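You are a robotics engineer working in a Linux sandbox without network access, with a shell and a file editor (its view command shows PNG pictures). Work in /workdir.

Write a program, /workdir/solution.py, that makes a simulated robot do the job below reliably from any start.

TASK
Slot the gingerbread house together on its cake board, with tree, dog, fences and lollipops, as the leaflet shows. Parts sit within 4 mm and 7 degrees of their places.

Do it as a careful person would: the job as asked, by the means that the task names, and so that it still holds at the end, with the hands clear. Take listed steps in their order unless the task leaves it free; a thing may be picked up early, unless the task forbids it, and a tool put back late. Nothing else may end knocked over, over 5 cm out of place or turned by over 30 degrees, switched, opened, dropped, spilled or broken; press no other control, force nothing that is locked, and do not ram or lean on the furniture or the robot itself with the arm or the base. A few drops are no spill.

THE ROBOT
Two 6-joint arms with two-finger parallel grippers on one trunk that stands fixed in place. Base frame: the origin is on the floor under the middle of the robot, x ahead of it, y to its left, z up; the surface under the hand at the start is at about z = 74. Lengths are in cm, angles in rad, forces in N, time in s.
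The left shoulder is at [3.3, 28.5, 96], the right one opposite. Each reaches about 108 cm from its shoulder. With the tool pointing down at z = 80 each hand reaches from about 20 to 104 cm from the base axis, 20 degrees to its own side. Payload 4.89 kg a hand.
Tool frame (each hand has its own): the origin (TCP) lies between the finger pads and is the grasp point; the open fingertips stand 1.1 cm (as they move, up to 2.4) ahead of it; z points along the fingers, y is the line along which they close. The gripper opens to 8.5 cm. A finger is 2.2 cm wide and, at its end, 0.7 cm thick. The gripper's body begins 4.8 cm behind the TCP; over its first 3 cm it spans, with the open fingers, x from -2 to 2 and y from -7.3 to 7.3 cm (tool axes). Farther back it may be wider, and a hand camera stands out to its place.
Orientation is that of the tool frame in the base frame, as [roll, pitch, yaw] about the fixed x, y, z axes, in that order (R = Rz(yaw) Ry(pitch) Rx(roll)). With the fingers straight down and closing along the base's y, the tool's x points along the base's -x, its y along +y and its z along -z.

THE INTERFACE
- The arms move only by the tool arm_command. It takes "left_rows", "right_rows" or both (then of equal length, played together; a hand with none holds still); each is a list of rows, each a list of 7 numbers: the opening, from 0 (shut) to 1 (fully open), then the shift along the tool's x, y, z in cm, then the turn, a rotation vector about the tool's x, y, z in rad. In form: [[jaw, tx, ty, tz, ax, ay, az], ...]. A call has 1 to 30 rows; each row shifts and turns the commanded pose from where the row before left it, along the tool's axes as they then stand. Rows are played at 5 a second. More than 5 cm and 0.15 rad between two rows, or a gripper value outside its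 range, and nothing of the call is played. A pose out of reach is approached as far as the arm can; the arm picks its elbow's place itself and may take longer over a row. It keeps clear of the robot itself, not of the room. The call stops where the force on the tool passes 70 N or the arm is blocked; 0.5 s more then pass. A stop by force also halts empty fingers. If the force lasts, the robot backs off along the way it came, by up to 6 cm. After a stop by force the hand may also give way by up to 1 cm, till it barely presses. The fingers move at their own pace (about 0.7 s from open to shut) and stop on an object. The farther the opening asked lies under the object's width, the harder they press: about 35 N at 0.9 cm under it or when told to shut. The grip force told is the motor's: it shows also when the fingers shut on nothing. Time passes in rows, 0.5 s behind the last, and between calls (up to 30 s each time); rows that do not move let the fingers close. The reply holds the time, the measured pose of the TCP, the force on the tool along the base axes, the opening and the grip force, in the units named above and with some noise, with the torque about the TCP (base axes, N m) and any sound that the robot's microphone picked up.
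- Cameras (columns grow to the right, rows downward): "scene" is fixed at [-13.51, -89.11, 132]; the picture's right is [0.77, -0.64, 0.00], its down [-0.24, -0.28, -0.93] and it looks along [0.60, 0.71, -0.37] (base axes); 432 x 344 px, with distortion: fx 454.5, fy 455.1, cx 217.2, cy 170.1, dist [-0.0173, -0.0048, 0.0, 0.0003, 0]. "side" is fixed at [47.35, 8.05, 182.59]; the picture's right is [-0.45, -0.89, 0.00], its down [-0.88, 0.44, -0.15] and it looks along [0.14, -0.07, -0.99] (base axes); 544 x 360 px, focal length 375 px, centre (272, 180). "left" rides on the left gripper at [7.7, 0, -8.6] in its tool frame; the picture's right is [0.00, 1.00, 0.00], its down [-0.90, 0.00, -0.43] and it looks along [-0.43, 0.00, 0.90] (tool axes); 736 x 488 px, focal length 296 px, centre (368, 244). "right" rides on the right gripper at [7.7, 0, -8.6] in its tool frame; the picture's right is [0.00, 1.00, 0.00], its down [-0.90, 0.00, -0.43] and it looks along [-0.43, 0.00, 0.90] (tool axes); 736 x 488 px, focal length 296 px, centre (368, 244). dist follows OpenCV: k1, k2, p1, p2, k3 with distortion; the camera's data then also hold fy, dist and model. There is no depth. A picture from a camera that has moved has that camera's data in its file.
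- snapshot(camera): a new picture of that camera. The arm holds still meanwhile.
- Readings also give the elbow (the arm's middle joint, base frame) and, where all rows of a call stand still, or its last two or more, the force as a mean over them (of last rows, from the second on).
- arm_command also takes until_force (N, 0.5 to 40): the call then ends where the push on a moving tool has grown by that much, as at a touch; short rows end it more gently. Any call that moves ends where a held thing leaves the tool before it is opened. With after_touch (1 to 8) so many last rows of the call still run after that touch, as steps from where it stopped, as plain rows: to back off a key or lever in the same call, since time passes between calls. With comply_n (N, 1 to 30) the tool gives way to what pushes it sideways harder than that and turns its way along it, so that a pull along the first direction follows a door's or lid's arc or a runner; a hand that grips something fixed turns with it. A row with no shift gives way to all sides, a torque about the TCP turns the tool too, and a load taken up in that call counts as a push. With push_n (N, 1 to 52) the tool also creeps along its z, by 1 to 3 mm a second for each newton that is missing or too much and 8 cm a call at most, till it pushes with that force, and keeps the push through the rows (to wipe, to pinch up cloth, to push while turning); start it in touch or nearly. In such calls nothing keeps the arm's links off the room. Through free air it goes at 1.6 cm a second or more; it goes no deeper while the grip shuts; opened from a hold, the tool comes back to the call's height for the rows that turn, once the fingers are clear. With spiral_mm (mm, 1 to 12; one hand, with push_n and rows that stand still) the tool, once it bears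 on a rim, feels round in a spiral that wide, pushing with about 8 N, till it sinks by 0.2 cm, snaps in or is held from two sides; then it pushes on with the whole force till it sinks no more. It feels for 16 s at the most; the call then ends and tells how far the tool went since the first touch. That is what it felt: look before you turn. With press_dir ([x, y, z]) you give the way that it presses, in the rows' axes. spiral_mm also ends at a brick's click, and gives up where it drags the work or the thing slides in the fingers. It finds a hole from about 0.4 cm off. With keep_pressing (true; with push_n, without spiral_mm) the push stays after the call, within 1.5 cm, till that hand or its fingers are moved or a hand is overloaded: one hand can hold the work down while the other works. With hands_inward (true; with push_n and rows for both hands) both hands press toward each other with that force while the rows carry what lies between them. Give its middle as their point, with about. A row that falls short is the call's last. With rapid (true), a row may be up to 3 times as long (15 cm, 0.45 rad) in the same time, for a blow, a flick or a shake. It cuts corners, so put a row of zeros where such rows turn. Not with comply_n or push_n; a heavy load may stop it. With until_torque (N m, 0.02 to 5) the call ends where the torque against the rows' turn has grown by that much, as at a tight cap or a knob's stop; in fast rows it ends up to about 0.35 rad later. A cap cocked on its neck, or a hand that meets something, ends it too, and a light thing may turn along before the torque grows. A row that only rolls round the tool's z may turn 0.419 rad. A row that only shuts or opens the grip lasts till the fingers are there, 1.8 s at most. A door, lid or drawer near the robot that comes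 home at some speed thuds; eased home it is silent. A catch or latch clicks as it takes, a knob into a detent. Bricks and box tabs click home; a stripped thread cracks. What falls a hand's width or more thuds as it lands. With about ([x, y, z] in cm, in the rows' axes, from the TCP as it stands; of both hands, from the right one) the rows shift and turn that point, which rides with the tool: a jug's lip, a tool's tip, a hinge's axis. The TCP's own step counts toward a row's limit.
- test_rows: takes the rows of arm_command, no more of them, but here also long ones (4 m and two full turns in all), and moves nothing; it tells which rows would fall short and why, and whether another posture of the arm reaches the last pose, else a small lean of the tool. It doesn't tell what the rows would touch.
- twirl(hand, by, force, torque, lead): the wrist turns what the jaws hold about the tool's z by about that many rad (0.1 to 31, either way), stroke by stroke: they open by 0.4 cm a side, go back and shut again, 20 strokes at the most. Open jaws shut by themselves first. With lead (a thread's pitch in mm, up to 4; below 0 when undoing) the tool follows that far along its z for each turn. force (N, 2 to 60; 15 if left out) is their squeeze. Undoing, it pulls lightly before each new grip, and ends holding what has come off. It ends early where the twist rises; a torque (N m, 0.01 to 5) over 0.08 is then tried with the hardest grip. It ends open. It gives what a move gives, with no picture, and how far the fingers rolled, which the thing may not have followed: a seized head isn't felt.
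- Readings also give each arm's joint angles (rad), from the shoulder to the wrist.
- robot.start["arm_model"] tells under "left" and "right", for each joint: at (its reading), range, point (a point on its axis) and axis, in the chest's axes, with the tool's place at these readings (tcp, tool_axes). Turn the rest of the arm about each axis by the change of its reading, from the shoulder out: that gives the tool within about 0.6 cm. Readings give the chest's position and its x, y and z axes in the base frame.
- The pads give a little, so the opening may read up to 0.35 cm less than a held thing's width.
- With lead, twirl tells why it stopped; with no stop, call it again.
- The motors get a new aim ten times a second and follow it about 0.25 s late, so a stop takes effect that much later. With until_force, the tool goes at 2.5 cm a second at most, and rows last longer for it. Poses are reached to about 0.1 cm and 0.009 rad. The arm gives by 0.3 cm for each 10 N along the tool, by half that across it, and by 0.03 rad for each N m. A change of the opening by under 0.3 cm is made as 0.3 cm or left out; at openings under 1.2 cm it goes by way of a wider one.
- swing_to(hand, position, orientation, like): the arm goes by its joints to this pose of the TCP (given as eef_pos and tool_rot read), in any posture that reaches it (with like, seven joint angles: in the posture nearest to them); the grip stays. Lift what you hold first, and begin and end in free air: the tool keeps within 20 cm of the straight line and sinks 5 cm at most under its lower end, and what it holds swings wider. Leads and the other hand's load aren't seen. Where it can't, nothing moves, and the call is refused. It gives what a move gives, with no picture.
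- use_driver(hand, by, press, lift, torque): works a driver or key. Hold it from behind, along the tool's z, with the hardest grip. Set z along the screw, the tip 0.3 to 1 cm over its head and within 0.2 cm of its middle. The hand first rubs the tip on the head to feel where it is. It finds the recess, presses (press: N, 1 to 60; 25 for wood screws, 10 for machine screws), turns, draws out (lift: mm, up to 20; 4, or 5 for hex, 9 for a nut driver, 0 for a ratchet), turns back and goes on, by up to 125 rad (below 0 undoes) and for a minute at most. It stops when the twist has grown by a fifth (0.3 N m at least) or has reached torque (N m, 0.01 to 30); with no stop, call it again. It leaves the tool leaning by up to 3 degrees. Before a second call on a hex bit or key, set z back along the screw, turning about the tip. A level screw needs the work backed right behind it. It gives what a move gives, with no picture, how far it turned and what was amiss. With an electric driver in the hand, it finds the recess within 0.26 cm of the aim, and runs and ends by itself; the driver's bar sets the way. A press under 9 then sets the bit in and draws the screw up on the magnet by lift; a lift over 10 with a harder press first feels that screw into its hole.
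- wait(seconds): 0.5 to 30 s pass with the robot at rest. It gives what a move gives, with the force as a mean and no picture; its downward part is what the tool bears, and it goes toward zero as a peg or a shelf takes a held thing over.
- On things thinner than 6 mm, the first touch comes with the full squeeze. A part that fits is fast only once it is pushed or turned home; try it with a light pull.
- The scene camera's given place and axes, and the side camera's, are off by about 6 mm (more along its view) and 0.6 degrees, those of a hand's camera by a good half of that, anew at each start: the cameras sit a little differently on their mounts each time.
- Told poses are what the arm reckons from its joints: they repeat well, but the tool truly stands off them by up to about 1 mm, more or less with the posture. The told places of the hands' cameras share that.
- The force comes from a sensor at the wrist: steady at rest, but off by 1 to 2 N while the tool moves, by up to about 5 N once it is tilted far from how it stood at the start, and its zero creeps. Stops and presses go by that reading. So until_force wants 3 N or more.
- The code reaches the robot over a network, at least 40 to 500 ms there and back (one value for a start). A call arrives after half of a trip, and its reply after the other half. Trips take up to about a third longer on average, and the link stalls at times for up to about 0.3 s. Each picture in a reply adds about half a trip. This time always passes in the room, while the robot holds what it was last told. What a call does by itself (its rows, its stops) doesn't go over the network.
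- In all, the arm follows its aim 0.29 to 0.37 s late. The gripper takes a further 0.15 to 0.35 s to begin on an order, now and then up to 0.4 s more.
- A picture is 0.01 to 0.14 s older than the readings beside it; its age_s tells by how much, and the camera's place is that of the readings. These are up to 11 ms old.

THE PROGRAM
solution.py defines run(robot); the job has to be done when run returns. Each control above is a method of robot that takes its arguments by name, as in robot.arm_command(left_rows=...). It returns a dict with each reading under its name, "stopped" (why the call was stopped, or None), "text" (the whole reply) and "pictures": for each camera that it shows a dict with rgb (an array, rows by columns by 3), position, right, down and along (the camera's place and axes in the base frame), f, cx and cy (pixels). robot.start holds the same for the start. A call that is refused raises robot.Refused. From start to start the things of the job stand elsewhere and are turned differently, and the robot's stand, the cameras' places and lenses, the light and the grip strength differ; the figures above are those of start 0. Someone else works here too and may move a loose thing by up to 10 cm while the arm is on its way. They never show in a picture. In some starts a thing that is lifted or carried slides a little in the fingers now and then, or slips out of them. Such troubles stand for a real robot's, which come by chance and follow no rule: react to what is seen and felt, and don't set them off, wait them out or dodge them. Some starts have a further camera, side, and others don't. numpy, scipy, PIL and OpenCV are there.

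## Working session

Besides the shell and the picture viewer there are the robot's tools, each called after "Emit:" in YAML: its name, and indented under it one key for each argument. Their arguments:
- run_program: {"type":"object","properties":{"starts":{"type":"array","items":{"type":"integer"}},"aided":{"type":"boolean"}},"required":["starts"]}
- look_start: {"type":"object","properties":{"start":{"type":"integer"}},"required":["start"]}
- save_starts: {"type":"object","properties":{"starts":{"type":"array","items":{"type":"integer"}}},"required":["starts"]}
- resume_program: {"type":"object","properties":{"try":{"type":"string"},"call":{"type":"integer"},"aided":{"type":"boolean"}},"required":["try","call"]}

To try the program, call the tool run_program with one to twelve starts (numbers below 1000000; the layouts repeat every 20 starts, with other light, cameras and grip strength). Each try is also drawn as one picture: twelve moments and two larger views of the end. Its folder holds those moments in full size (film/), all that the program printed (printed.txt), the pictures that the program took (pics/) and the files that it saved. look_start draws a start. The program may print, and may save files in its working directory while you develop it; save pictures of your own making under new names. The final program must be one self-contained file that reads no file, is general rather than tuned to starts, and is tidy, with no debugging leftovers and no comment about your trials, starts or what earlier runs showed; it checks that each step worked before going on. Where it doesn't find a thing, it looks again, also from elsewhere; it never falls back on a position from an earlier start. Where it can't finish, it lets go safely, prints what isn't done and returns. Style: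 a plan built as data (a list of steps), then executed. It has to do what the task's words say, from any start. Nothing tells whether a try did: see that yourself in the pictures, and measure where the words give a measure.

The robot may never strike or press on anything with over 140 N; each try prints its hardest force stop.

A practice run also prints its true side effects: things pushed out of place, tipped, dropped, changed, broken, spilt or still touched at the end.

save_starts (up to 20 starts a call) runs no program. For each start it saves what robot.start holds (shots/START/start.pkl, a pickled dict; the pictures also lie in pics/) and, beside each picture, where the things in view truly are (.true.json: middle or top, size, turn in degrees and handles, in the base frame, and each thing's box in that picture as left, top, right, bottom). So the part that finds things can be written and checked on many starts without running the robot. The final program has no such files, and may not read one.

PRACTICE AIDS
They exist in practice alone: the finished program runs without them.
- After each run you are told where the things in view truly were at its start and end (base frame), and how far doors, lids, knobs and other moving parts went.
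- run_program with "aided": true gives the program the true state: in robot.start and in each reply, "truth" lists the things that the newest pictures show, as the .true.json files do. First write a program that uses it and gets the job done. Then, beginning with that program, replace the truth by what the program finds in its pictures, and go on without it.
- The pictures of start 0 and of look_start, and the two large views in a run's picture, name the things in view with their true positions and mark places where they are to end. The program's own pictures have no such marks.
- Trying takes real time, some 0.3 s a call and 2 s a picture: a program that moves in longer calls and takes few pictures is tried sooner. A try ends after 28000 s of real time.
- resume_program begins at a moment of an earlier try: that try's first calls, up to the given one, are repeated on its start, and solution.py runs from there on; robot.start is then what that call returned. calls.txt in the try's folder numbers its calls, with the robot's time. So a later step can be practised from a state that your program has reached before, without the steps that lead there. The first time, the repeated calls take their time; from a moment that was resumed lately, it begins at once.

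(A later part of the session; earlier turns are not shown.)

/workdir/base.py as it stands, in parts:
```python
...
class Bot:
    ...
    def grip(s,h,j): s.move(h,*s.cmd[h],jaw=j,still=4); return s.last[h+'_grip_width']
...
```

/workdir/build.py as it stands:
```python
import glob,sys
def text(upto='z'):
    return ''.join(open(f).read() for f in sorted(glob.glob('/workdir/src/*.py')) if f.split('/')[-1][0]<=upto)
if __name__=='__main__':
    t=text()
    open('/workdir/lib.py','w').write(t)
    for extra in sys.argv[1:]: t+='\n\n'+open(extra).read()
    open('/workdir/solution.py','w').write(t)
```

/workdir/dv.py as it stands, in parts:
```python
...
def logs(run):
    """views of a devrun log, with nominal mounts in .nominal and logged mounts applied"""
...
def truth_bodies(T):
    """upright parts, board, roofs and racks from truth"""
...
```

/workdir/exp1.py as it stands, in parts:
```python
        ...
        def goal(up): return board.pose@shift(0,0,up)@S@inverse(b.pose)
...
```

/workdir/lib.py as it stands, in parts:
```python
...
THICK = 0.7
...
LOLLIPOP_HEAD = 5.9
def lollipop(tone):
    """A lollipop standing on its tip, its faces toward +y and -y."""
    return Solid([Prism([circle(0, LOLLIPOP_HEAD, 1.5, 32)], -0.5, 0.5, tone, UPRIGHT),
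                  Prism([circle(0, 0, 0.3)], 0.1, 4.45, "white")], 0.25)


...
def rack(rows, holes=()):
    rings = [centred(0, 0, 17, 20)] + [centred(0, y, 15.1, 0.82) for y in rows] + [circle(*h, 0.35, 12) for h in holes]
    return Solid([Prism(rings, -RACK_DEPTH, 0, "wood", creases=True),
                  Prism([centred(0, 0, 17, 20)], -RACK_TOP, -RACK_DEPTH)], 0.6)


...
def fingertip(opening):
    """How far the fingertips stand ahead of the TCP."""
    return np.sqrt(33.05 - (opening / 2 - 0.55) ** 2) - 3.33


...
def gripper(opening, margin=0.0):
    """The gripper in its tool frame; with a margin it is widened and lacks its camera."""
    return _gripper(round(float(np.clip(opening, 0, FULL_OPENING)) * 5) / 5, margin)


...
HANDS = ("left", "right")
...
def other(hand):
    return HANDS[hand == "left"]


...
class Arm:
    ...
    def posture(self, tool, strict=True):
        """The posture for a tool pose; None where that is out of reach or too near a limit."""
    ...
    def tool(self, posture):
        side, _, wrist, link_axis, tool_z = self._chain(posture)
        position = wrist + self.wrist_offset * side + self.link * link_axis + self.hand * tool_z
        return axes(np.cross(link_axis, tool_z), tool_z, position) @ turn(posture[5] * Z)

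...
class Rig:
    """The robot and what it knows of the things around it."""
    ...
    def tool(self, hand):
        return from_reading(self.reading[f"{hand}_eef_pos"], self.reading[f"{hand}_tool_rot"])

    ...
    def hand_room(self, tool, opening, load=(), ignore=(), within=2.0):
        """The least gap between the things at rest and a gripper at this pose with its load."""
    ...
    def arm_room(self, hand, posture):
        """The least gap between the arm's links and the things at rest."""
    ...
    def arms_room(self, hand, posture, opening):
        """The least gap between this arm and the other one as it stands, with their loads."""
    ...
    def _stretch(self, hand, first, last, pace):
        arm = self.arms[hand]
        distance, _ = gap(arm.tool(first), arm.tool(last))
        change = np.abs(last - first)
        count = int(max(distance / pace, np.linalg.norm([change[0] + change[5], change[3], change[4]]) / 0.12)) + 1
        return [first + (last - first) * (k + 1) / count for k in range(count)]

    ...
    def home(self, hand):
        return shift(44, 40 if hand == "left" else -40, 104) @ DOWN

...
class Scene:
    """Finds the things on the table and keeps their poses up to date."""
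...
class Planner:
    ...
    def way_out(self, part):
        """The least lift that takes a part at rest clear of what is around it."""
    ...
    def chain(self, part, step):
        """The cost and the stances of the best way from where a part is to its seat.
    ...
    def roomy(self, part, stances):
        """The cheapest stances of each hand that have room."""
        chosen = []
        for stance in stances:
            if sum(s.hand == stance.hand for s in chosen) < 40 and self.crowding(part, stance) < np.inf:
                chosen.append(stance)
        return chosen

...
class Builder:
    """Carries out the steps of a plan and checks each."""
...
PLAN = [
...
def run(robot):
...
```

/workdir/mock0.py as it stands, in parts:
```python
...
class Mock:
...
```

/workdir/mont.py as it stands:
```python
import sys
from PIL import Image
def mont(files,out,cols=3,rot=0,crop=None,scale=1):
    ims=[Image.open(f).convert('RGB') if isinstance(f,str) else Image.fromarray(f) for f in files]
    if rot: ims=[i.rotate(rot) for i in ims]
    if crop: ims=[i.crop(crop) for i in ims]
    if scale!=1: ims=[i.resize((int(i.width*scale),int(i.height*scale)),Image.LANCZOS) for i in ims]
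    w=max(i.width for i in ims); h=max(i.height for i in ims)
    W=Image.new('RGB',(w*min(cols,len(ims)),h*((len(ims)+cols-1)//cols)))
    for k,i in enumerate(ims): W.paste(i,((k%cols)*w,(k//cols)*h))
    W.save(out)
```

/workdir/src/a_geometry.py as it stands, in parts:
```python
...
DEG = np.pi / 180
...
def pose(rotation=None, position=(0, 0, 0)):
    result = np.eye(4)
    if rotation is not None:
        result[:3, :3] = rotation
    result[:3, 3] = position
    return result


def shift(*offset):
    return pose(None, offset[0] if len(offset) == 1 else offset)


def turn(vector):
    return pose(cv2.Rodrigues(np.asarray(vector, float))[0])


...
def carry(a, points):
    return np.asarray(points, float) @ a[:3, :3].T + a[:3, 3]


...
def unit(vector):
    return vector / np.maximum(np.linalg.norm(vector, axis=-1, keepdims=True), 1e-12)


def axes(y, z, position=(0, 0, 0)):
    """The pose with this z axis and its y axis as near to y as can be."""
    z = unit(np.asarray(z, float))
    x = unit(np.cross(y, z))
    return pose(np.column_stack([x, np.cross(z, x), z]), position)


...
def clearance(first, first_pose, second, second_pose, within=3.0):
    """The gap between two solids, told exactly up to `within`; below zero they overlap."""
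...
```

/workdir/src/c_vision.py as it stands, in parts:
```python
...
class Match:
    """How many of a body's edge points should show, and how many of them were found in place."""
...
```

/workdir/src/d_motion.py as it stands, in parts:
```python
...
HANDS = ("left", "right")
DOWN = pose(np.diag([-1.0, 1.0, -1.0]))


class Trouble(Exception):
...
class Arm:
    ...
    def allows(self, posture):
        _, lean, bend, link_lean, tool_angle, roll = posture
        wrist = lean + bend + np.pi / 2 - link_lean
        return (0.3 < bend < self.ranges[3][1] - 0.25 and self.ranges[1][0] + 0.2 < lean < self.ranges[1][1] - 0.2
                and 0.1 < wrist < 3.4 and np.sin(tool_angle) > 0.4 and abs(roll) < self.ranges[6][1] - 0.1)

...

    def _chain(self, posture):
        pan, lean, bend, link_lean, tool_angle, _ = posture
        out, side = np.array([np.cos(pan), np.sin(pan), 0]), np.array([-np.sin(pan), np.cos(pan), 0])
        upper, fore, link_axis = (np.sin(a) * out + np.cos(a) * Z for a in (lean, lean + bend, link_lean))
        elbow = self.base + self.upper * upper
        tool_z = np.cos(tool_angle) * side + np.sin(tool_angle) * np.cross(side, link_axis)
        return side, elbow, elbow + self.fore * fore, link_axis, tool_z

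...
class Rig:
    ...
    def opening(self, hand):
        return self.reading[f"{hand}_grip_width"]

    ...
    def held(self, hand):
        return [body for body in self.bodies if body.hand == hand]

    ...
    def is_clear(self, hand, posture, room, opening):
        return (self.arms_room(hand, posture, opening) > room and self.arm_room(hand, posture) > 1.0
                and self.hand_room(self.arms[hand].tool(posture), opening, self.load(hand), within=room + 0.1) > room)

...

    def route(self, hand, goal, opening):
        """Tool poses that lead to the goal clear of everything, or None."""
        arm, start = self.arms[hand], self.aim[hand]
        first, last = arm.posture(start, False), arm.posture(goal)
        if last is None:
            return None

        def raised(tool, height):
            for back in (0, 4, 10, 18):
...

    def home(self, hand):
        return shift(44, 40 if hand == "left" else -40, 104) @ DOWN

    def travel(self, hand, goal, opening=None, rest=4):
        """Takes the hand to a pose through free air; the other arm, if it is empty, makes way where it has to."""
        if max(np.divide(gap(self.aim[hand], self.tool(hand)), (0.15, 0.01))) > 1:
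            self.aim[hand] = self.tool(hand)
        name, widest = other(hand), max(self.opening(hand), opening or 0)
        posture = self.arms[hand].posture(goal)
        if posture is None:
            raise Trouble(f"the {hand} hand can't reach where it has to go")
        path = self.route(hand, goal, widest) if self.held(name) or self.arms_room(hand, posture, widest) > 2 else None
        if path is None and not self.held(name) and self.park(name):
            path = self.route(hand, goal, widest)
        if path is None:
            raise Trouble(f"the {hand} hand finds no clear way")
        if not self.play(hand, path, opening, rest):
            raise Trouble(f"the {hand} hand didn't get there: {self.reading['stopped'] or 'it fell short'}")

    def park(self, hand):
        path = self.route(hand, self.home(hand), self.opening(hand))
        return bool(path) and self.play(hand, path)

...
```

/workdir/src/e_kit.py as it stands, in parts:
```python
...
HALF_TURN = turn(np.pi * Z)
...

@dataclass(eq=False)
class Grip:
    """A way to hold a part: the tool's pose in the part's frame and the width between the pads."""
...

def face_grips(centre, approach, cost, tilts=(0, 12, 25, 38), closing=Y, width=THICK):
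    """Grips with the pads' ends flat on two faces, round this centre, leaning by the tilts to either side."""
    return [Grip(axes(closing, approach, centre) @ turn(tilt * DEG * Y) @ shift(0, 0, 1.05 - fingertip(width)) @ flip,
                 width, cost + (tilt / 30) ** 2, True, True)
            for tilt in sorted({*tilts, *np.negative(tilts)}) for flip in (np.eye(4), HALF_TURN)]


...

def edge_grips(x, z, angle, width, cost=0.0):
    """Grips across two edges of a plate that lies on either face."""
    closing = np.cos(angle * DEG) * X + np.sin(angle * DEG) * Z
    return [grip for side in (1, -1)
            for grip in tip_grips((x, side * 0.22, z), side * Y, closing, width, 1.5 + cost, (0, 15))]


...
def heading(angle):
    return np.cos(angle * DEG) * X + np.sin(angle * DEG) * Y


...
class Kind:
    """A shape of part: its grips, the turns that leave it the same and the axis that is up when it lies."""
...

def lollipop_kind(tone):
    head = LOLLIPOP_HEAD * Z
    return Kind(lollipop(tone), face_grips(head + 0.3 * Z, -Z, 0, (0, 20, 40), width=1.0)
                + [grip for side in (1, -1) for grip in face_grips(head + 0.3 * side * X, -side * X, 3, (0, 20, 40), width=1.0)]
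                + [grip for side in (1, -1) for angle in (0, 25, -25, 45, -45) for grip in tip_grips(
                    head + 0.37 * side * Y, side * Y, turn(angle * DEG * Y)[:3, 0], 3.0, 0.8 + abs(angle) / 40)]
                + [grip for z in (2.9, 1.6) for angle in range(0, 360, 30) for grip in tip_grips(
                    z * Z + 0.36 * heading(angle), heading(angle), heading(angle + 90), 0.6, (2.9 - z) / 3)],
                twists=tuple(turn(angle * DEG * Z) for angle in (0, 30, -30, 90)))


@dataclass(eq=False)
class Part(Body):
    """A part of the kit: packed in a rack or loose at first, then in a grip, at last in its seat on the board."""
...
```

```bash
            rig.line(hand, shift((step.entry + 1 - height()) * way) @ rig.tool(hand), 0.6)
            raise Trouble(f"the {part.name} doesn't go home")

    # checking

    def is_seated(self, views, part):
        """Whether the views show a part in its seat; None if they show too little of it."""
        seat = part.pose
        match = self.scene.adjust(views, part, 0.3)
        distance = np.linalg.norm(part.middle - carry(seat, part.solid.middle))
        angle = gap(part.pose, seat)[1]
        part.pose = seat
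        if match.expected < 25:
            return None
        return match.share > 0.45 and distance < TOLERANCE[0] and angle < TOLERANCE[1]

    def check(self, part, views=()):
        """Looks at a part that should be in its seat, from up to four sides; if it isn't, its step counts as undone."""
        views = list(views)
        for count in (2, 3, 4):
            while len(views) < count and (view := self.scene.look_at(part, earlier=views)):
                views.append(view)
            self.scene.adjust(views, self.scene.board, 0.2)
            if self.is_seated(views, part):
                return
        part.step = None
        raise Trouble(f"the {part.name} isn't in its seat")

    def inspect(self):
        """Checks the finished work once more."""
        views = self.scene.looks_at(self.scene.board, 4)
        self.scene.adjust(views, self.scene.board, 0.2)
        for part in self.scene.riders(self.scene.board):
            if not self.is_seated(views, part):
                try:
                    self.check(part)
                except Trouble as trouble:
                    print(trouble)

    # mishaps

    def recover(self, trouble):
        """Takes note of what has left the fingers or been moved."""
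        rig = self.rig
        for part in self.scene.parts:
            if part.hand:
                rig.play(part.hand, [], rest=4)
                if not self.holds(part.hand, part.grip):
                    print(f"the {part.name} has left the fingers")
                    hand, part.pose, part.hand, part.grip = part.hand, rig.where(part), None, None
                    self.scene.forget(part)
        if isinstance(trouble, Moved):
            with contextlib.suppress(Trouble):
                self.scene.hunt(trouble.body)

    def put_down(self, part):
        """Lowers a held part to a bare spot of the table and lets go of it there."""
        rig, hand = self.rig, part.hand
        for point, _ in sorted(self.planner.open_spots(part), key=lambda spot: spot[1]):
            with contextlib.suppress(Trouble):
                rig.travel(hand, shift(point + 5 * Z) @ DOWN)
                break
        rig.line(hand, shift((TABLE - rig.tool(hand)[2, 3]) * Z) @ rig.aim[hand], 0.5, until_force=4)
        grip = part.grip
        part.pose, part.hand, part.grip = rig.where(part), None, None
        self.let_go(hand, grip)

    def finish(self):
        """Lets go of anything still held and takes the hands clear."""
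        for part in self.scene.parts:
            if part.hand:
                self.put_down(part)
        for hand in HANDS + HANDS[:1]:
            self.rig.park(hand)
EOF
cat > src/i_plan.py <<'EOF'


# --------------------------------------------------------------- the plan

def standing(x, y, depth=SLOT_DEPTH, yaw=0):
    return shift(x, y, -depth) @ turn(yaw * DEG * Z)


def roof_step(side):
    seat = shift(HOUSE_X + side * 3.61, HOUSE_Y, 10.675 - SLOT_DEPTH) @ turn(side * PITCH * Y)
    return Step("roof panel", seat, 1.3, tuple(seat[:3, 2]))


HOUSE_Y = (FRONT_Y + BACK_Y) / 2
PLAN = [
    Step("door gable", standing(HOUSE_X, FRONT_Y), SLOT_DEPTH),
    Step("window gable", standing(HOUSE_X, BACK_Y), SLOT_DEPTH),
    Step("wall", standing(HOUSE_X + 5.6, HOUSE_Y, 0, 90), 8.3),
    Step("wall", standing(HOUSE_X - 5.6, HOUSE_Y, 0, 90), 8.3),
    roof_step(1),
    roof_step(-1),
    Step("peppermint stick", shift(HOUSE_X, HOUSE_Y, 14.21 - SLOT_DEPTH), 0.8),
    Step("forked tree half", standing(-10.5, 5.2), SLOT_DEPTH),
    Step("pointed tree half", standing(-10.5, 5.2, 0, 90), 7.0),
    Step("dog", standing(-7.5, -2.2), SLOT_DEPTH),
    Step("fence", standing(-5.0, -8.2), SLOT_DEPTH),
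    Step("fence", standing(-11.8, -8.2), SLOT_DEPTH),
    Step("red lollipop", standing(*BOARD_HOLES[0]), SLOT_DEPTH),
    Step("yellow lollipop", standing(*BOARD_HOLES[1]), SLOT_DEPTH),
]


def run(robot):
    builder = Builder(robot, PLAN)
    try:
        builder.build()
    except (Trouble, robot.Refused) as trouble:
        print(f"Stopping: {trouble}")
    builder.finish()
    undone = [step.part for step in builder.undone()]
    print("Not done: " + ", ".join(undone) if undone else "The gingerbread house is finished.")
EOF
python3 build.py && time python3 -c "import lib"; cat exp1.py | head -80
```

```text
def run(robot):
    try: main(robot)
    finally: _save()
def truth_pose(t,z): return shift(*t['centre'][:2],z)@turn(t['yaw']*DEG*Z)
def main(robot):
    r=Rig(robot); T=robot.start['truth']; h='left'
    def th(n,i=0): return [t for t in T if t['name']==n][i]
    board=Body(BOARD,truth_pose(th('cake board'),76.5),'board')
    g=[Body(GABLE,truth_pose(th(n),74.5),n) for n in('door gable','window gable')]
    w=[Body(WALL,truth_pose(th('gingerbread wall',i),74.5),'wall%d'%i) for i in(0,1)]
    rk=Body(HOUSE_RACK,g[0].pose@shift(0,-2.5,1.5),'house rack')
    r.bodies=[board,rk]+g+w+[Body(LEAFLET,shift(93.6,8.7,74),'leaflet')]
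    print([ (r.arms[k].posture(r.tool(k)), gap(r.arms[k].tool(r.arms[k].posture(r.tool(k))),r.tool(k))) for k in HANDS])
    r.travel('right',r.home('right'))
    V=[]
    for az,el,d in ((0,80,30),(-60,60,25),(-110,85,24),(-30,45,28),(40,65,24)):
        r.travel(h,r.viewpoint(h,board.pose[:3,3],d,az*DEG,el*DEG),rest=4); V.append(r.view(h))
    m=fit(V,{board:[.5,.5,.1,.003,.003,.02]},r.bodies,(16,16,8,4,2),mounts=[(r.mounts[h],[.5]*3+[.01]*3)]); r.mounts[h].margin=.15
    m=fit(V,{board:[.5,.5,.1,.003,.003,.02]},r.bodies,(3,2),{v:[.03]*3+[.0005]*3 for v in V},[(r.mounts[h],[.5]*3+[.01]*3)])
    print('cal',m[board].share,to_step(board.pose),to_step(inverse(r.nominal[h])@r.mounts[h].pose))
    def do(b,seat,tip,half,entry,near=()):
        best=None
        for flip in(0,1):
            G=shift(0,0,tip+2.35)@DOWN@turn(flip*np.pi*Z)
            for f2 in (0,1):
                S=seat@turn(f2*np.pi*Z)
                a,c=r.arms[h].posture(b.pose@G),r.arms[h].posture(board.pose@S@G)
                if a is None or c is None: continue
                cost=abs(a[5])+abs(c[5])
                if best is None or cost<best[0]: best=(cost,G,S)
        _,G,S=best
        r.travel(h,shift(0,0,4.5)@b.pose@G,2.2); v=r.view(h)
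        m=fit([v],{b:[.1,.1,.05,.01,.003,.01]},r.bodies,(4,2)); print(b.name,'pick',m[b].share,to_step(b.pose))
        r.line(h,b.pose@G,1,rest=3); r.settle(h,b.pose@G,np.zeros((1,3)),.05,2); print(r.set_opening(h,0),r.force(h))
        b.pose=inverse(r.tool(h))@b.pose; b.hand=h; print('in hand',to_step(G@b.pose))
        r.line(h,shift(0,0,3)@r.aim[h],1)
        def goal(up): return board.pose@shift(0,0,up)@S@inverse(b.pose)
        r.travel(h,goal(entry+1.0),rest=4); v=r.view(h)
        m=fit([v],{b:[.05,.1,.05,.01,.003,.01],board:[.2,.2,.05,.002,.002,.01],**{n:[.05,.03,.02,.04,.002,.003] for n in near}},r.bodies,(4,2,2))
        print('hover',m[b].share,m[b].expected,to_step(G@b.pose),m[board].share,to_step(board.pose))
        for n in near: print('  near',m[n].share,to_step(inverse(board.pose)@n.pose))
        pts=carry(b.pose,[[half,0,0],[-half,0,0]])
        r.line(h,goal(entry+.2),.3,rest=3)
        for k in range(4):
            e=r.settle(h,goal(entry+.2),pts,(.03,.015,.1),1); print('  err',e[0],e[1])
            if (np.abs(e)<(.03,.015,.1)).all(): break
        def rep(tag): print('  ',tag,to_step(inverse(board.pose@S)@r.where(b)),r.force(h),r.reading[h+'_wrist_torque'],r.reading['stopped'] and r.reading['stopped'][:40])
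        rep('before')
        r.line(h,goal(-.3),.15,until_force=4); rep('down')
        if to_step(inverse(board.pose@S)@r.where(b))[2]>.25:
            r.play(h,[],rest=5,push_n=10,spiral_mm=3); rep('spiral'); print(r.reading['text'].split('chest axes')[1][50:])
        r.play(h,[],rest=3); rep('rest')
        r.set_opening(h,1.4); r.set_opening(h,2.2); b.pose=r.where(b); b.hand=None
        r.line(h,shift(0,0,5)@r.aim[h],1,rest=3); v=r.view(h)
        m=fit([v],{b:[.05,.03,.02,.04,.002,.003],board:[.2,.2,.05,.002,.002,.01]},r.bodies,(6,3,2)); print('after',m[b].share,to_step(inverse(board.pose@S)@b.pose),to_step(board.pose))
        print([(t['name'],t['centre'],t['tilt']) for t in r.reading['truth'] if 'gable' in t['name'] or 'wall' in t['name'] or 'board' in t['name']])
    do(g[0],shift(6,-1.2,-1.5),9.9,7,1.5)
    do(g[1],shift(6,6.8,-1.5),9.9,7,1.5)
    do(w[0],shift(.4,2.8,0)@turn(np.pi/2*Z),4.5,4,8.1,g)
    do(w[1],shift(11.6,2.8,0)@turn(np.pi/2*Z),4.5,4,8.1,g)
real	0m0.806s
user	0m0.798s
sys	0m0.080s
```

```bash
cd /workdir && cat > mock1.py <<'EOF'
import sys,time,lib
from mock0 import *
from dv import truth_bodies
def setup(n):
    robot=Mock(n); T=robot.start['truth']
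    def survey(s):
        B=truth_bodies(T); s.board.pose=B['cake board'].pose; s.racks[0].pose=B['garden rack'].pose; s.racks[1].pose=B['house rack'].pose
        s.leaflet.pose=B['leaflet'].pose if 'leaflet' in B else shift(max(96,s.board.pose[0,3]+31),s.board.pose[1,3],74)@turn(np.pi*0*Z)@shift(-9.65,0,0)
        s.table=cv2.convexHull(np.float32([(40,-62),(40,62),(125,62),(125,-62)]))
        roofs=[B['roof panel'].pose,B["roof panel'"].pose]
        s.rig.bodies=[s.board,s.leaflet]+s.racks
        for p in s.parts:
            if p.rack: p.pose=p.rack.pose@p.slot
            elif 'roof' in p.name: p.pose=roofs.pop()
            s.rig.bodies+=[p]*(p.pose is not None)
        for p in s.parts:
            if p.pose is None:
                t=[t for t in T if t['name']==p.name][0]; best=[]
                for yaw in (0,180,90,270):
                    for sg in (1,-1):
                        if 'stick' in p.name:
                            if yaw%180: continue
                            P=shift(t['centre'])@turn((t['yaw']+yaw)*DEG*Z)@turn(sg*t['tilt']*DEG*X)
                        else:
                            if yaw%180: continue
                            P=shift(t['centre'])@turn((t['yaw']+yaw)*DEG*Z)@turn(sg*t['tilt']*DEG*X)@shift(0,0,-3.7)
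                        best.append((min(min(clearance(p.solid,P,b.solid,b.pose,.0) for b in s.rig.bodies),carry(P,p.solid.skin)[:,2].min()-74),len(best),P))
                p.pose=max(best)[2]; s.rig.bodies.append(p)
    Scene.survey=survey
    Scene.choose=lambda *a,**k:True
    Scene.has_moved=lambda *a,**k:False
    Scene.adjust=lambda *a,**k:Match(100,100)
    Scene.gauge=lambda *a,**k:None
    Builder.holds=lambda *a:True
    return robot
def desc(s): return f"{s.hand[0]}{'' if s.place is None else '/%d'%np.degrees(np.arccos(-s.tool[2,2].clip(-1,1)))}:{s.cost:.1f}+{s.crowding or 0:.1f}"
old=Builder.stances
def stances(s,part,step):
    c=old(s,part,step)
    if not part.hand: print(f' {part.name[:6]}[',' '.join(map(desc,c)),']',end='',sep='')
    return c
Builder.stances=stances
if __name__=='__main__':
    for n in map(int,sys.argv[1:]):
        t=time.time(); robot=setup(n); print('START',n); run(robot); print(f'calls {robot.calls} pics {robot.pics} sim {robot.r["time"]:.0f} cpu {time.time()-t:.0f}',flush=True)
EOF
time python3 mock1.py 0
```

```text
START 0
 door g[l/0:0.1+0.0 l/0:0.0+0.0] window[l/0:0.1+0.0 l/0:0.0+0.0] wall[l/0:0.1+0.0 l/0:0.1+0.0] wall[l/0:0.1+0.0 l/0:0.1+0.0]wall: the right arm can't make way
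wall: the right arm can't make way
wall: the right arm can't make way
wall: the right arm can't make way
wall: the right arm can't make way
wall: the right arm can't make way
wall: the right arm can't make way
wall: the right arm can't make way
Stopping: the wall can't be set in
Not done: wall, roof panel, roof panel, peppermint stick, forked tree half, pointed tree half, dog, fence, fence, red lollipop, yellow lollipop
calls 105 pics 51 sim 254 cpu 18
real	0m18.356s
user	0m18.457s
sys	0m0.043s
```

```bash
cd /workdir && cat > t15.py <<'EOF'
from mock1 import *
np.set_printoptions(precision=2,suppress=True,linewidth=170)
op=Rig.park
def park(s,hand):
    r=op(s,hand)
    if not r:
        a=s.arms[hand]; print('\nFAIL',hand,s.aim[hand][:3,3],s.aim[hand][:3,2],a.posture(s.aim[hand],False),a.posture(s.home(hand)),s.tool(other(hand))[:3,3])
        f,l=a.posture(s.aim[hand],False),a.posture(s.home(hand))
        for p in [f]+s._stretch(hand,f,l,3): print(a.tool(p)[:3,3],round(s.arms_room(hand,p,8.5),1),round(s.arm_room(hand,p),1),round(s.hand_room(a.tool(p),8.5),1))
        sys.exit()
    return r
Rig.park=park
run(setup(0))
EOF
python3 t15.py
```

```text
 door g[l/0:0.1+0.0 l/0:0.0+0.0] window[l/0:0.1+0.0 l/0:0.0+0.0] wall[l/0:0.1+0.0 l/0:0.1+0.0] wall[l/0:0.1+0.0 l/0:0.1+0.0]
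FAIL right [53.58 17.5  94.89] [ 0.62 -0.28 -0.73] [0.93 0.71 1.33 1.37 2.3  1.27] [-0.31 -0.3   2.09  1.57  1.57 -0.31] [63.66 13.03 92.82]
[53.58 17.5  94.89] 3.2 27.4 2.0
[55.3  14.48 95.78] 1.9 28.6 2.0
[56.8  11.41 96.63] -1.1 29.7 2.0
[58.06  8.31 97.45] -3.3 30.8 2.0
[59.1   5.18 98.22] -4.2 31.9 2.0
[59.91  2.05 98.95] -2.8 32.9 2.0
[60.51 -1.05 99.64] -0.3 33.8 2.0
[ 60.88  -4.13 100.28] 2.5 34.7 2.0
[ 61.05  -7.15 100.88] 5.4 35.5 2.0
[ 61.03 -10.11 101.44] 8.4 36.3 2.0
[ 60.81 -12.98 101.95] 11.2 37.0 2.0
[ 60.41 -15.76 102.41] 14.0 37.7 2.0
[ 59.84 -18.42 102.83] 16.7 38.3 2.0
[ 59.13 -20.97 103.21] 19.5 38.8 2.0
[ 58.27 -23.39 103.53] 22.3 39.3 2.0
[ 57.29 -25.67 103.81] 25.1 39.7 2.0
[ 56.19 -27.8  104.04] 27.8 40.1 2.0
[ 55.   -29.78 104.22] 30.4 40.4 2.0
[ 53.74 -31.61 104.36] 33.0 40.6 2.0
[ 52.41 -33.27 104.44] 35.4 40.8 2.0
[ 51.03 -34.78 104.48] 37.5 40.9 2.0
[ 49.63 -36.13 104.48] 39.3 41.0 2.0
[ 48.21 -37.32 104.43] 40.4 41.0 2.0
[ 46.79 -38.36 104.33] 40.1 40.9 2.0
[ 45.38 -39.25 104.19] 39.7 40.8 2.0
[ 44. -40. 104.] 39.2 40.6 2.0
```

```bash
cd /workdir && python3 - <<'EOF'
t=open('src/d_motion.py').read()
a=t.index('    def route(self, hand, goal, opening):'); b=t.index('    def home(self, hand):')
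t=t[:a]+'''    def route(self, hand, goal, opening, tries=0):
        """Tool poses that lead to the goal clear of everything, or None; so many random detours may be tried."""
        arm, start = self.arms[hand], self.aim[hand]
        first, last = arm.posture(start, False), arm.posture(goal)
        if last is None:
            return None

        def through(stops):
            return [p for a, b in zip(stops, stops[1:]) if np.abs(a - b).max() > 1e-3 for p in self._stretch(hand, a, b, 3.0)]

        def passable(*stops):
            postures = through(stops)
            for k in sorted(range(len(postures)), key=lambda k: (k % 4, k)):
                point = arm.tool(postures[k])[:3, 3]
                from_end = min(np.linalg.norm(point - end[:3, 3]) for end in (start, goal))
                if point[0] < 25 or not self.is_clear(hand, postures[k], min(2.0, 0.25 * from_end - 0.3), opening):
                    return False
            return True

        def raised(tool, height):
            for back in (0, 4, 10, 18):
                toward = unit((arm.base - tool[:3, 3]) * (1, 1, 0))
                posture = arm.posture(shift(max(height - tool[2, 3], 0) * Z + back * toward) @ tool)
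                if posture is not None:
                    return posture

        low, home = min(start[2, 3], goal[2, 3]), arm.posture(self.home(hand))
        plans = [[first, last]]
        plans += [[first, raised(start, low + rise), raised(goal, low + rise), last] for rise in (3, 6, 10, 15, 21, 28)]
        plans += [[first, raised(start, height), home, raised(goal, height), last] for height in (low + 6, 104, 112)]
        for stops in itertools.chain(plans, arm.detours(first, last, passable, tries)):
            if all(stop is not None for stop in stops) and passable(*stops):
                return [arm.tool(posture) for posture in through(stops)[:-1]] + [goal]
        return None

'''+t[b:]
t=t.replace('''    def _chain(self, posture):''','''    def detours(self, first, last, passable, tries):
        """Grows random branches from both ends of a move and yields ways that join them."""
        random, trees = np.random.default_rng(0), ([[first]], [[last]])
        for side in itertools.islice(itertools.cycle((0, 1)), tries):
            branch = trees[side][random.integers(len(trees[side]))]
            posture = branch[-1] + random.normal(size=6) * (0.12, 0.15, 0.2, 0.15, 0.15, 0.3)
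            if self.allows(posture) and passable(branch[-1], posture):
                trees[side].append(branch + [posture])
                for far in (trees[1 - side][0], trees[1 - side][-1]):
                    if passable(posture, far[-1]):
                        yield (branch + [posture] + far[::-1])[::1 - 2 * side]

    def _chain(self, posture):''')
t=t.replace('''        if path is None and not self.held(name) and self.park(name):
            path = self.route(hand, goal, widest)
''','''        if path is None:
            if not self.held(name):
                self.park(name)
            path = self.route(hand, goal, widest, DETOURS)
''')
t=t.replace("path = self.route(hand, self.home(hand), self.opening(hand))","path = self.route(hand, self.home(hand), self.opening(hand), DETOURS)")
t=t.replace('DOWN = pose(np.diag([-1.0, 1.0, -1.0]))\n','DOWN = pose(np.diag([-1.0, 1.0, -1.0]))\nDETOURS = 400\n')
open('src/d_motion.py','w').write(t)
EOF
python3 build.py; time python3 mock1.py 0
```

```text
START 0
 door g[l/0:0.1+0.0 l/0:0.0+0.0] window[l/0:0.1+0.0 l/0:0.0+0.0] wall[l/0:0.1+0.0 l/0:0.1+0.0] wall[l/0:0.1+0.0 l/0:0.1+0.0] roof p[l/14:0.5+0.0 l/19:0.6+0.0] roof p[l/0:0.0+0.0 l/35:0.6+0.0] pepper[r/29:1.7+2.0 r/14:1.6+1.4] forked[r/0:0.1+0.0 r/0:0.1+0.0] pointe[r/0:0.2+0.0 r/0:0.1+1.8] dog[r/0:0.2+0.0 r/0:0.0+0.0] fence[l/0:0.1+0.8 l/0:0.1+0.4] fence[r/0:0.2+0.8 r/0:0.0+0.4]red lollipop: no grip takes the red lollipop to its seat
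red lollipop: no grip takes the red lollipop to its seat
red lollipop: no grip takes the red lollipop to its seat
red lollipop: no grip takes the red lollipop to its seat
red lollipop: no grip takes the red lollipop to its seat
red lollipop: no grip takes the red lollipop to its seat
red lollipop: no grip takes the red lollipop to its seat
red lollipop: no grip takes the red lollipop to its seat
Stopping: the red lollipop can't be set in
Not done: red lollipop, yellow lollipop
calls 251 pics 112 sim 687 cpu 65
real	1m5.738s
user	1m5.404s
sys	0m0.078s
```

```bash
cd /workdir && cat > t16.py <<'EOF'
from mock1 import *
np.set_printoptions(precision=2,suppress=True,linewidth=170)
def state(n,upto):
    b=Builder(setup(n),PLAN); b.scene.survey()
    for st in PLAN[:upto]:
        p=[p for p in b.scene.parts if p.name==st.part and not p.step][0]; p.step=st; p.rack=None; p.pose=b.scene.board.pose@st.seat
    for h in HANDS: b.rig.park(h)
    return b
if __name__=='__main__':
    b=state(0,12); P=b.planner; part=[p for p in b.scene.parts if p.name=='red lollipop'][0]; st=PLAN[12]
    print(part.pose)
    S=P.stances(part.kind.grips,[part.pose],P.way_out(part)); print(len(S),len(P.roomy(part,S)))
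    for s in S[:10]: print(desc(s),s.grip.width,b.rig.hand_room(s.tool,s.grip.opening,ignore=[part]),clearance(gripper(s.grip.opening),s.grip.tool,part.solid,np.eye(4)))
    E=P.stances([g for g in part.kind.grips if g.firm],[b.scene.board.pose@st.seat@a for a in part.kind.alike],2.4*Z); print(len(E),len(P.roomy(part,E)))
    for s in E[:10]: print(desc(s),s.grip.width,b.rig.hand_room(s.tool,s.grip.opening,ignore=[part]),[(x.name,round(clearance(gripper(s.grip.opening),s.tool,x.solid,x.pose),2)) for x in b.rig.bodies if clearance(gripper(s.grip.opening),s.tool,x.solid,x.pose)<1 and x is not part])
EOF
python3 t16.py
```

```text
[[ -0.99   0.     0.16  86.12]
 [ -0.16  -0.    -0.99 -16.95]
 [  0.    -1.     0.    74.5 ]
 [  0.     0.     0.     1.  ]]
98 40
r/0:0.2+1.8 0.6 0.14522569633543014 0.597089833039421
r/0:0.2+1.8 0.6 0.14522569633543014 0.5970898330394208
r/29:0.6+inf 0.6 -0.607243559583452 0.5422649873051448
r/29:0.6+inf 0.6 -0.607243559583452 0.5422649873051449
r/0:0.6+1.8 0.6 0.14522569633543014 0.597089833039421
r/0:0.6+1.8 0.6 0.14522569633543014 0.5970898330394208
r/14:0.6+1.8 0.6 0.14504763505074436 0.597089833039421
r/14:0.6+1.8 0.6 0.14504763505074436 0.2246116874159011
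r/14:0.6+1.8 0.6 0.14504763505074436 0.22461168741590118
r/14:0.6+1.8 0.6 0.14504763505074436 0.5970898330394209
40 0
r/0:0.0+inf 1.0 -0.5832415766247422 [('door gable', np.float64(0.99)), ('roof panel', np.float64(-0.58))]
r/0:0.0+inf 1.0 -0.5832415766247422 [('door gable', np.float64(0.99)), ('roof panel', np.float64(-0.58))]
l/0:0.1+inf 1.0 -0.5832415766247422 [('door gable', np.float64(0.99)), ('roof panel', np.float64(-0.58))]
l/0:0.1+inf 1.0 -0.5832415766247422 [('door gable', np.float64(0.99)), ('roof panel', np.float64(-0.58))]
l/0:0.5+inf 1.0 -0.5832415766247419 [('door gable', np.float64(0.99)), ('roof panel', np.float64(-0.58))]
l/0:0.5+inf 1.0 -0.5832415766247419 [('door gable', np.float64(0.99)), ('roof panel', np.float64(-0.58))]
r/19:0.7+inf 1.0 -0.582125233721438 [('door gable', np.float64(0.1)), ('roof panel', np.float64(0.45)), ('roof panel', np.float64(-0.58)), ('peppermint stick', np.float64(-0.45))]
r/19:0.7+inf 1.0 -0.5821252337214361 [('door gable', np.float64(0.1)), ('roof panel', np.float64(0.45)), ('roof panel', np.float64(-0.58)), ('peppermint stick', np.float64(-0.45))]
r/19:0.7+inf 1.0 -0.23696842216612116 [('roof panel', np.float64(-0.24))]
r/19:0.7+inf 1.0 -0.23696842216612138 [('roof panel', np.float64(-0.24))]
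```

```bash
cd /workdir && python3 - <<'EOF'
t=open('src/e_kit.py').read()
a=t.index('def face_grips('); b=t.index('def edge_grips(')
t=t[:a]+'''def leaning(tilts):
    """Each tilt to either side, with the hand camera on either side."""
    return itertools.product(sorted({*tilts, *np.negative(tilts)}), (np.eye(4), HALF_TURN))


def pad_grips(centre, approach, cost, tilts=(0, 12, 25, 38), closing=Y, width=THICK, flat=True):
    """Grips with the ends of the pads round this centre."""
    return [Grip(axes(closing, approach, centre) @ turn(tilt * DEG * Y) @ shift(0, 0, 1.05 - fingertip(width)) @ flip,
                 width, cost + (tilt / 30) ** 2, flat, True) for tilt, flip in leaning(tilts)]


def tip_grips(deepest, approach, closing, width, cost, tilts=(0, 15, 30), firm=False, easy_tilt=25):
    """Grips with the fingertips on a low thing; however they lean, they go no deeper than this point."""
    grips = []
    for tilt, flip in leaning(tilts):
        inset = 0.5 - abs(tilt) / 200
        grips.append(Grip(axes(closing, approach, deepest) @ shift(0, 0, -inset * np.sin(abs(tilt) * DEG))
                          @ turn(tilt * DEG * Y) @ shift((1.1 - inset) * np.sign(tilt), 0, -fingertip(width)) @ flip,
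                          width, cost + (tilt / easy_tilt) ** 2, False, firm))
    return grips


'''+t[b:]
a=t.index('def lollipop_kind('); b=t.index('@dataclass(eq=False)\nclass Part')
t=t[:a]+'''def lollipop_kind(tone):
    head, grips = LOLLIPOP_HEAD * Z, []
    for angle in (0, 20, -20, 40, -40):
        across, _, up = turn(angle * DEG * Y)[:3, :3].T
        grips += pad_grips(head + 0.2 * up, -up, abs(angle) / 40, (0, 20, 40), across, 3.0, False)
        for side in (Y, -Y):
            grips += tip_grips(head + 0.37 * side, side, across, 3.0, abs(angle) / 40, (0, 25, 36, 45, 54), True, 60)
    for z, angle in itertools.product((2.9, 1.6), range(0, 360, 30)):
        grips += tip_grips(z * Z + 0.36 * heading(angle), heading(angle), heading(angle + 90), 0.6, (2.9 - z) / 3)
    return Kind(lollipop(tone), grips, twists=tuple(turn(angle * DEG * Z) for angle in (0, 30, -30, 90)))


'''+t[b:]
t=t.replace('face_grips','pad_grips')
open('src/e_kit.py','w').write(t)
EOF
python3 build.py; (python3 mock1.py 0 2 4 6 8 10 12 14 16 18 > m0.txt 2>&1 &  python3 mock1.py 1 3 5 7 9 11 13 15 17 19 > m1.txt 2>&1 &) ; sleep 200; cat m0.txt m1.txt
```

```text
START 0
 door g[l/0:0.1+0.0 l/0:0.0+0.0] window[l/0:0.1+0.0 l/0:0.0+0.0] wall[l/0:0.1+0.0 l/0:0.1+0.0] wall[l/0:0.1+0.0 l/0:0.1+0.0] roof p[l/14:0.5+0.0 l/19:0.6+0.0] roof p[l/0:0.0+0.0 l/35:0.6+0.0] pepper[r/29:1.7+2.0 r/14:1.6+1.4] forked[r/0:0.1+0.0 r/0:0.1+0.0] pointe[r/0:0.2+0.0 r/0:0.1+1.8] dog[r/0:0.2+0.0 r/0:0.0+0.0] fence[l/0:0.1+0.8 l/0:0.1+0.4] fence[r/0:0.2+0.8 r/0:0.0+0.4] red lo[r/36:1.1+1.9 r/54:2.2+0.0] yellow[l/3:0.4+0.1 r/0:0.1+0.0]The gingerbread house is finished.
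calls 289 pics 119 sim 753 cpu 79
START 2
 door g[l/0:0.2+0.0 l/0:0.0+0.0] window[l/0:0.2+0.0 l/0:0.0+0.0] wall[l/0:0.2+0.0 l/0:0.1+0.0] wall[l/0:0.2+0.0 l/0:0.1+0.0] roof p[r/0:0.1+0.0 r/35:0.6+0.0] roof p[l/0:0.1+0.0 l/35:0.7+0.0] pepper[r/0:0.2+1.3 r/0:0.1+1.7] forked[r/0:0.1+0.0 r/0:0.2+0.0] pointe[r/0:0.2+0.0 r/0:0.9+1.8] dog[l/0:0.6+0.0 l/0:0.0+0.0] fence[l/0:0.1+0.8 l/0:0.0+0.4] fence[l/0:0.5+0.8 l/0:0.0+0.4] red lo[r/0:0.1+1.8 l/0:0.2+0.0] yellow[r/0:0.0+1.8 l/0:0.1+0.0]The gingerbread house is finished.
calls 297 pics 122 sim 777 cpu 76
START 1
 door g[l/0:0.1+0.0 l/0:0.1+0.0] window[l/0:0.1+0.0 l/0:0.1+0.0] wall[l/0:0.1+0.0 l/0:0.1+0.0] wall[l/0:0.1+0.0 l/0:0.1+0.0] roof p[r/0:0.0+0.0 r/35:0.7+0.0] roof p[r/0:0.1+0.0 r/35:0.6+0.0]roof panel: the right hand finds no clear way
 roof p[r/0:0.1+0.0 r/35:0.6+0.0]roof panel: the right hand finds no clear way
 roof p[r/0:0.1+0.0 r/35:0.6+0.0]roof panel: the right hand finds no clear way
 roof p[r/0:0.1+0.0 r/35:0.6+0.0]roof panel: the right hand finds no clear way
 roof p[r/0:0.1+0.0 r/35:0.6+0.0]roof panel: the right hand finds no clear way
 roof p[r/0:0.1+0.0 r/35:0.6+0.0]roof panel: the right hand finds no clear way
 roof p[r/0:0.1+0.0 r/35:0.6+0.0]roof panel: the right hand finds no clear way
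 roof p[r/0:0.1+0.0 r/35:0.6+0.0]roof panel: the right hand finds no clear way
Stopping: the roof panel can't be set in
Not done: roof panel, peppermint stick, forked tree half, pointed tree half, dog, fence, fence, red lollipop, yellow lollipop
calls 137 pics 56 sim 329 cpu 58
START 3
 door g[l/0:0.1+0.0 l/0:0.1+0.0] window[l/0:0.1+0.0 l/0:0.1+0.0] wall[l/0:0.1+0.0 l/0:0.0+0.0] wall[l/0:0.1+0.0 l/0:0.0+0.0] roof p[r/0:0.0+0.0 r/35:0.7+0.0] roof p[l/0:0.0+0.0 l/35:0.7+0.0] pepper[r/0:0.0+1.3 r/0:0.0+1.7] forked[r/0:0.1+0.0 r/0:0.1+0.0] pointe[r/0:0.2+0.0 r/0:0.1+1.8] dog[r/0:0.1+0.0 r/0:0.1+0.0] fence[r/0:0.1+0.8 r/0:0.1+0.4] fence[r/0:0.2+0.8 r/0:0.1+0.4] red lo[l/0:0.1+1.8 r/0:0.1+0.0]yellow lollipop: no grip takes the yellow lollipop to its seat
yellow lollipop: no grip takes the yellow lollipop to its seat
yellow lollipop: no grip takes the yellow lollipop to its seat
yellow lollipop: no grip takes the yellow lollipop to its seat
yellow lollipop: no grip takes the yellow lollipop to its seat
yellow lollipop: no grip takes the yellow lollipop to its seat
yellow lollipop: no grip takes the yellow lollipop to its seat
yellow lollipop: no grip takes the yellow lollipop to its seat
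Stopping: the yellow lollipop can't be set in
Not done: yellow lollipop
calls 287 pics 123 sim 798 cpu 94
```

```bash
cd /workdir && ls runs/012_start13/pics | head -20; df -h /workdir | tail -1; du -sh runs; head -12 runs/012_start13/calls.txt | cut -c1-200; python3 - <<'EOF'
from dv import *
V,M=logs('012_start13')
f=sorted(glob.glob('runs/012_start13/pics/*.png')); print(len(f),len(V))
from PIL import Image
for g in f[:8]:
    a=np.array(Image.open(g).convert('RGB')); print(g,a.shape,[k for k,v in enumerate(V) if v.rgb.shape==a.shape and (v.rgb==a).all()])
EOF
```

```text
000_left.json
000_left.png
000_right.json
000_right.png
000_scene.json
000_scene.png
000_side.json
000_side.png
006_left.json
006_left.png
007_right.json
007_right.png
011_left.json
011_left.png
012_right.json
012_right.png
016_right.json
016_right.png
019_right.json
019_right.png
/dev/vda        252G  1.8G   80G   3% /
331M	runs
1 1.2 s arm_command
2 2.2 s arm_command
3 5.1 s arm_command
4 8.5 s arm_command
5 8.7 s snapshot
6 9.0 s snapshot
7 12.5 s arm_command
8 16.0 s arm_command
9 16.2 s snapshot
10 16.4 s snapshot
11 19.4 s arm_command
12 24.0 s arm_command
19 17
runs/012_start13/pics/000_left.png (488, 736, 3) [0]
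runs/012_start13/pics/000_right.png (488, 736, 3) [1]
runs/012_start13/pics/000_scene.png (344, 432, 3) []
runs/012_start13/pics/000_side.png (360, 544, 3) []
runs/012_start13/pics/006_left.png (488, 736, 3) [2]
runs/012_start13/pics/007_right.png (488, 736, 3) [3]
runs/012_start13/pics/011_left.png (488, 736, 3) [4]
runs/012_start13/pics/012_right.png (488, 736, 3) [5]
```

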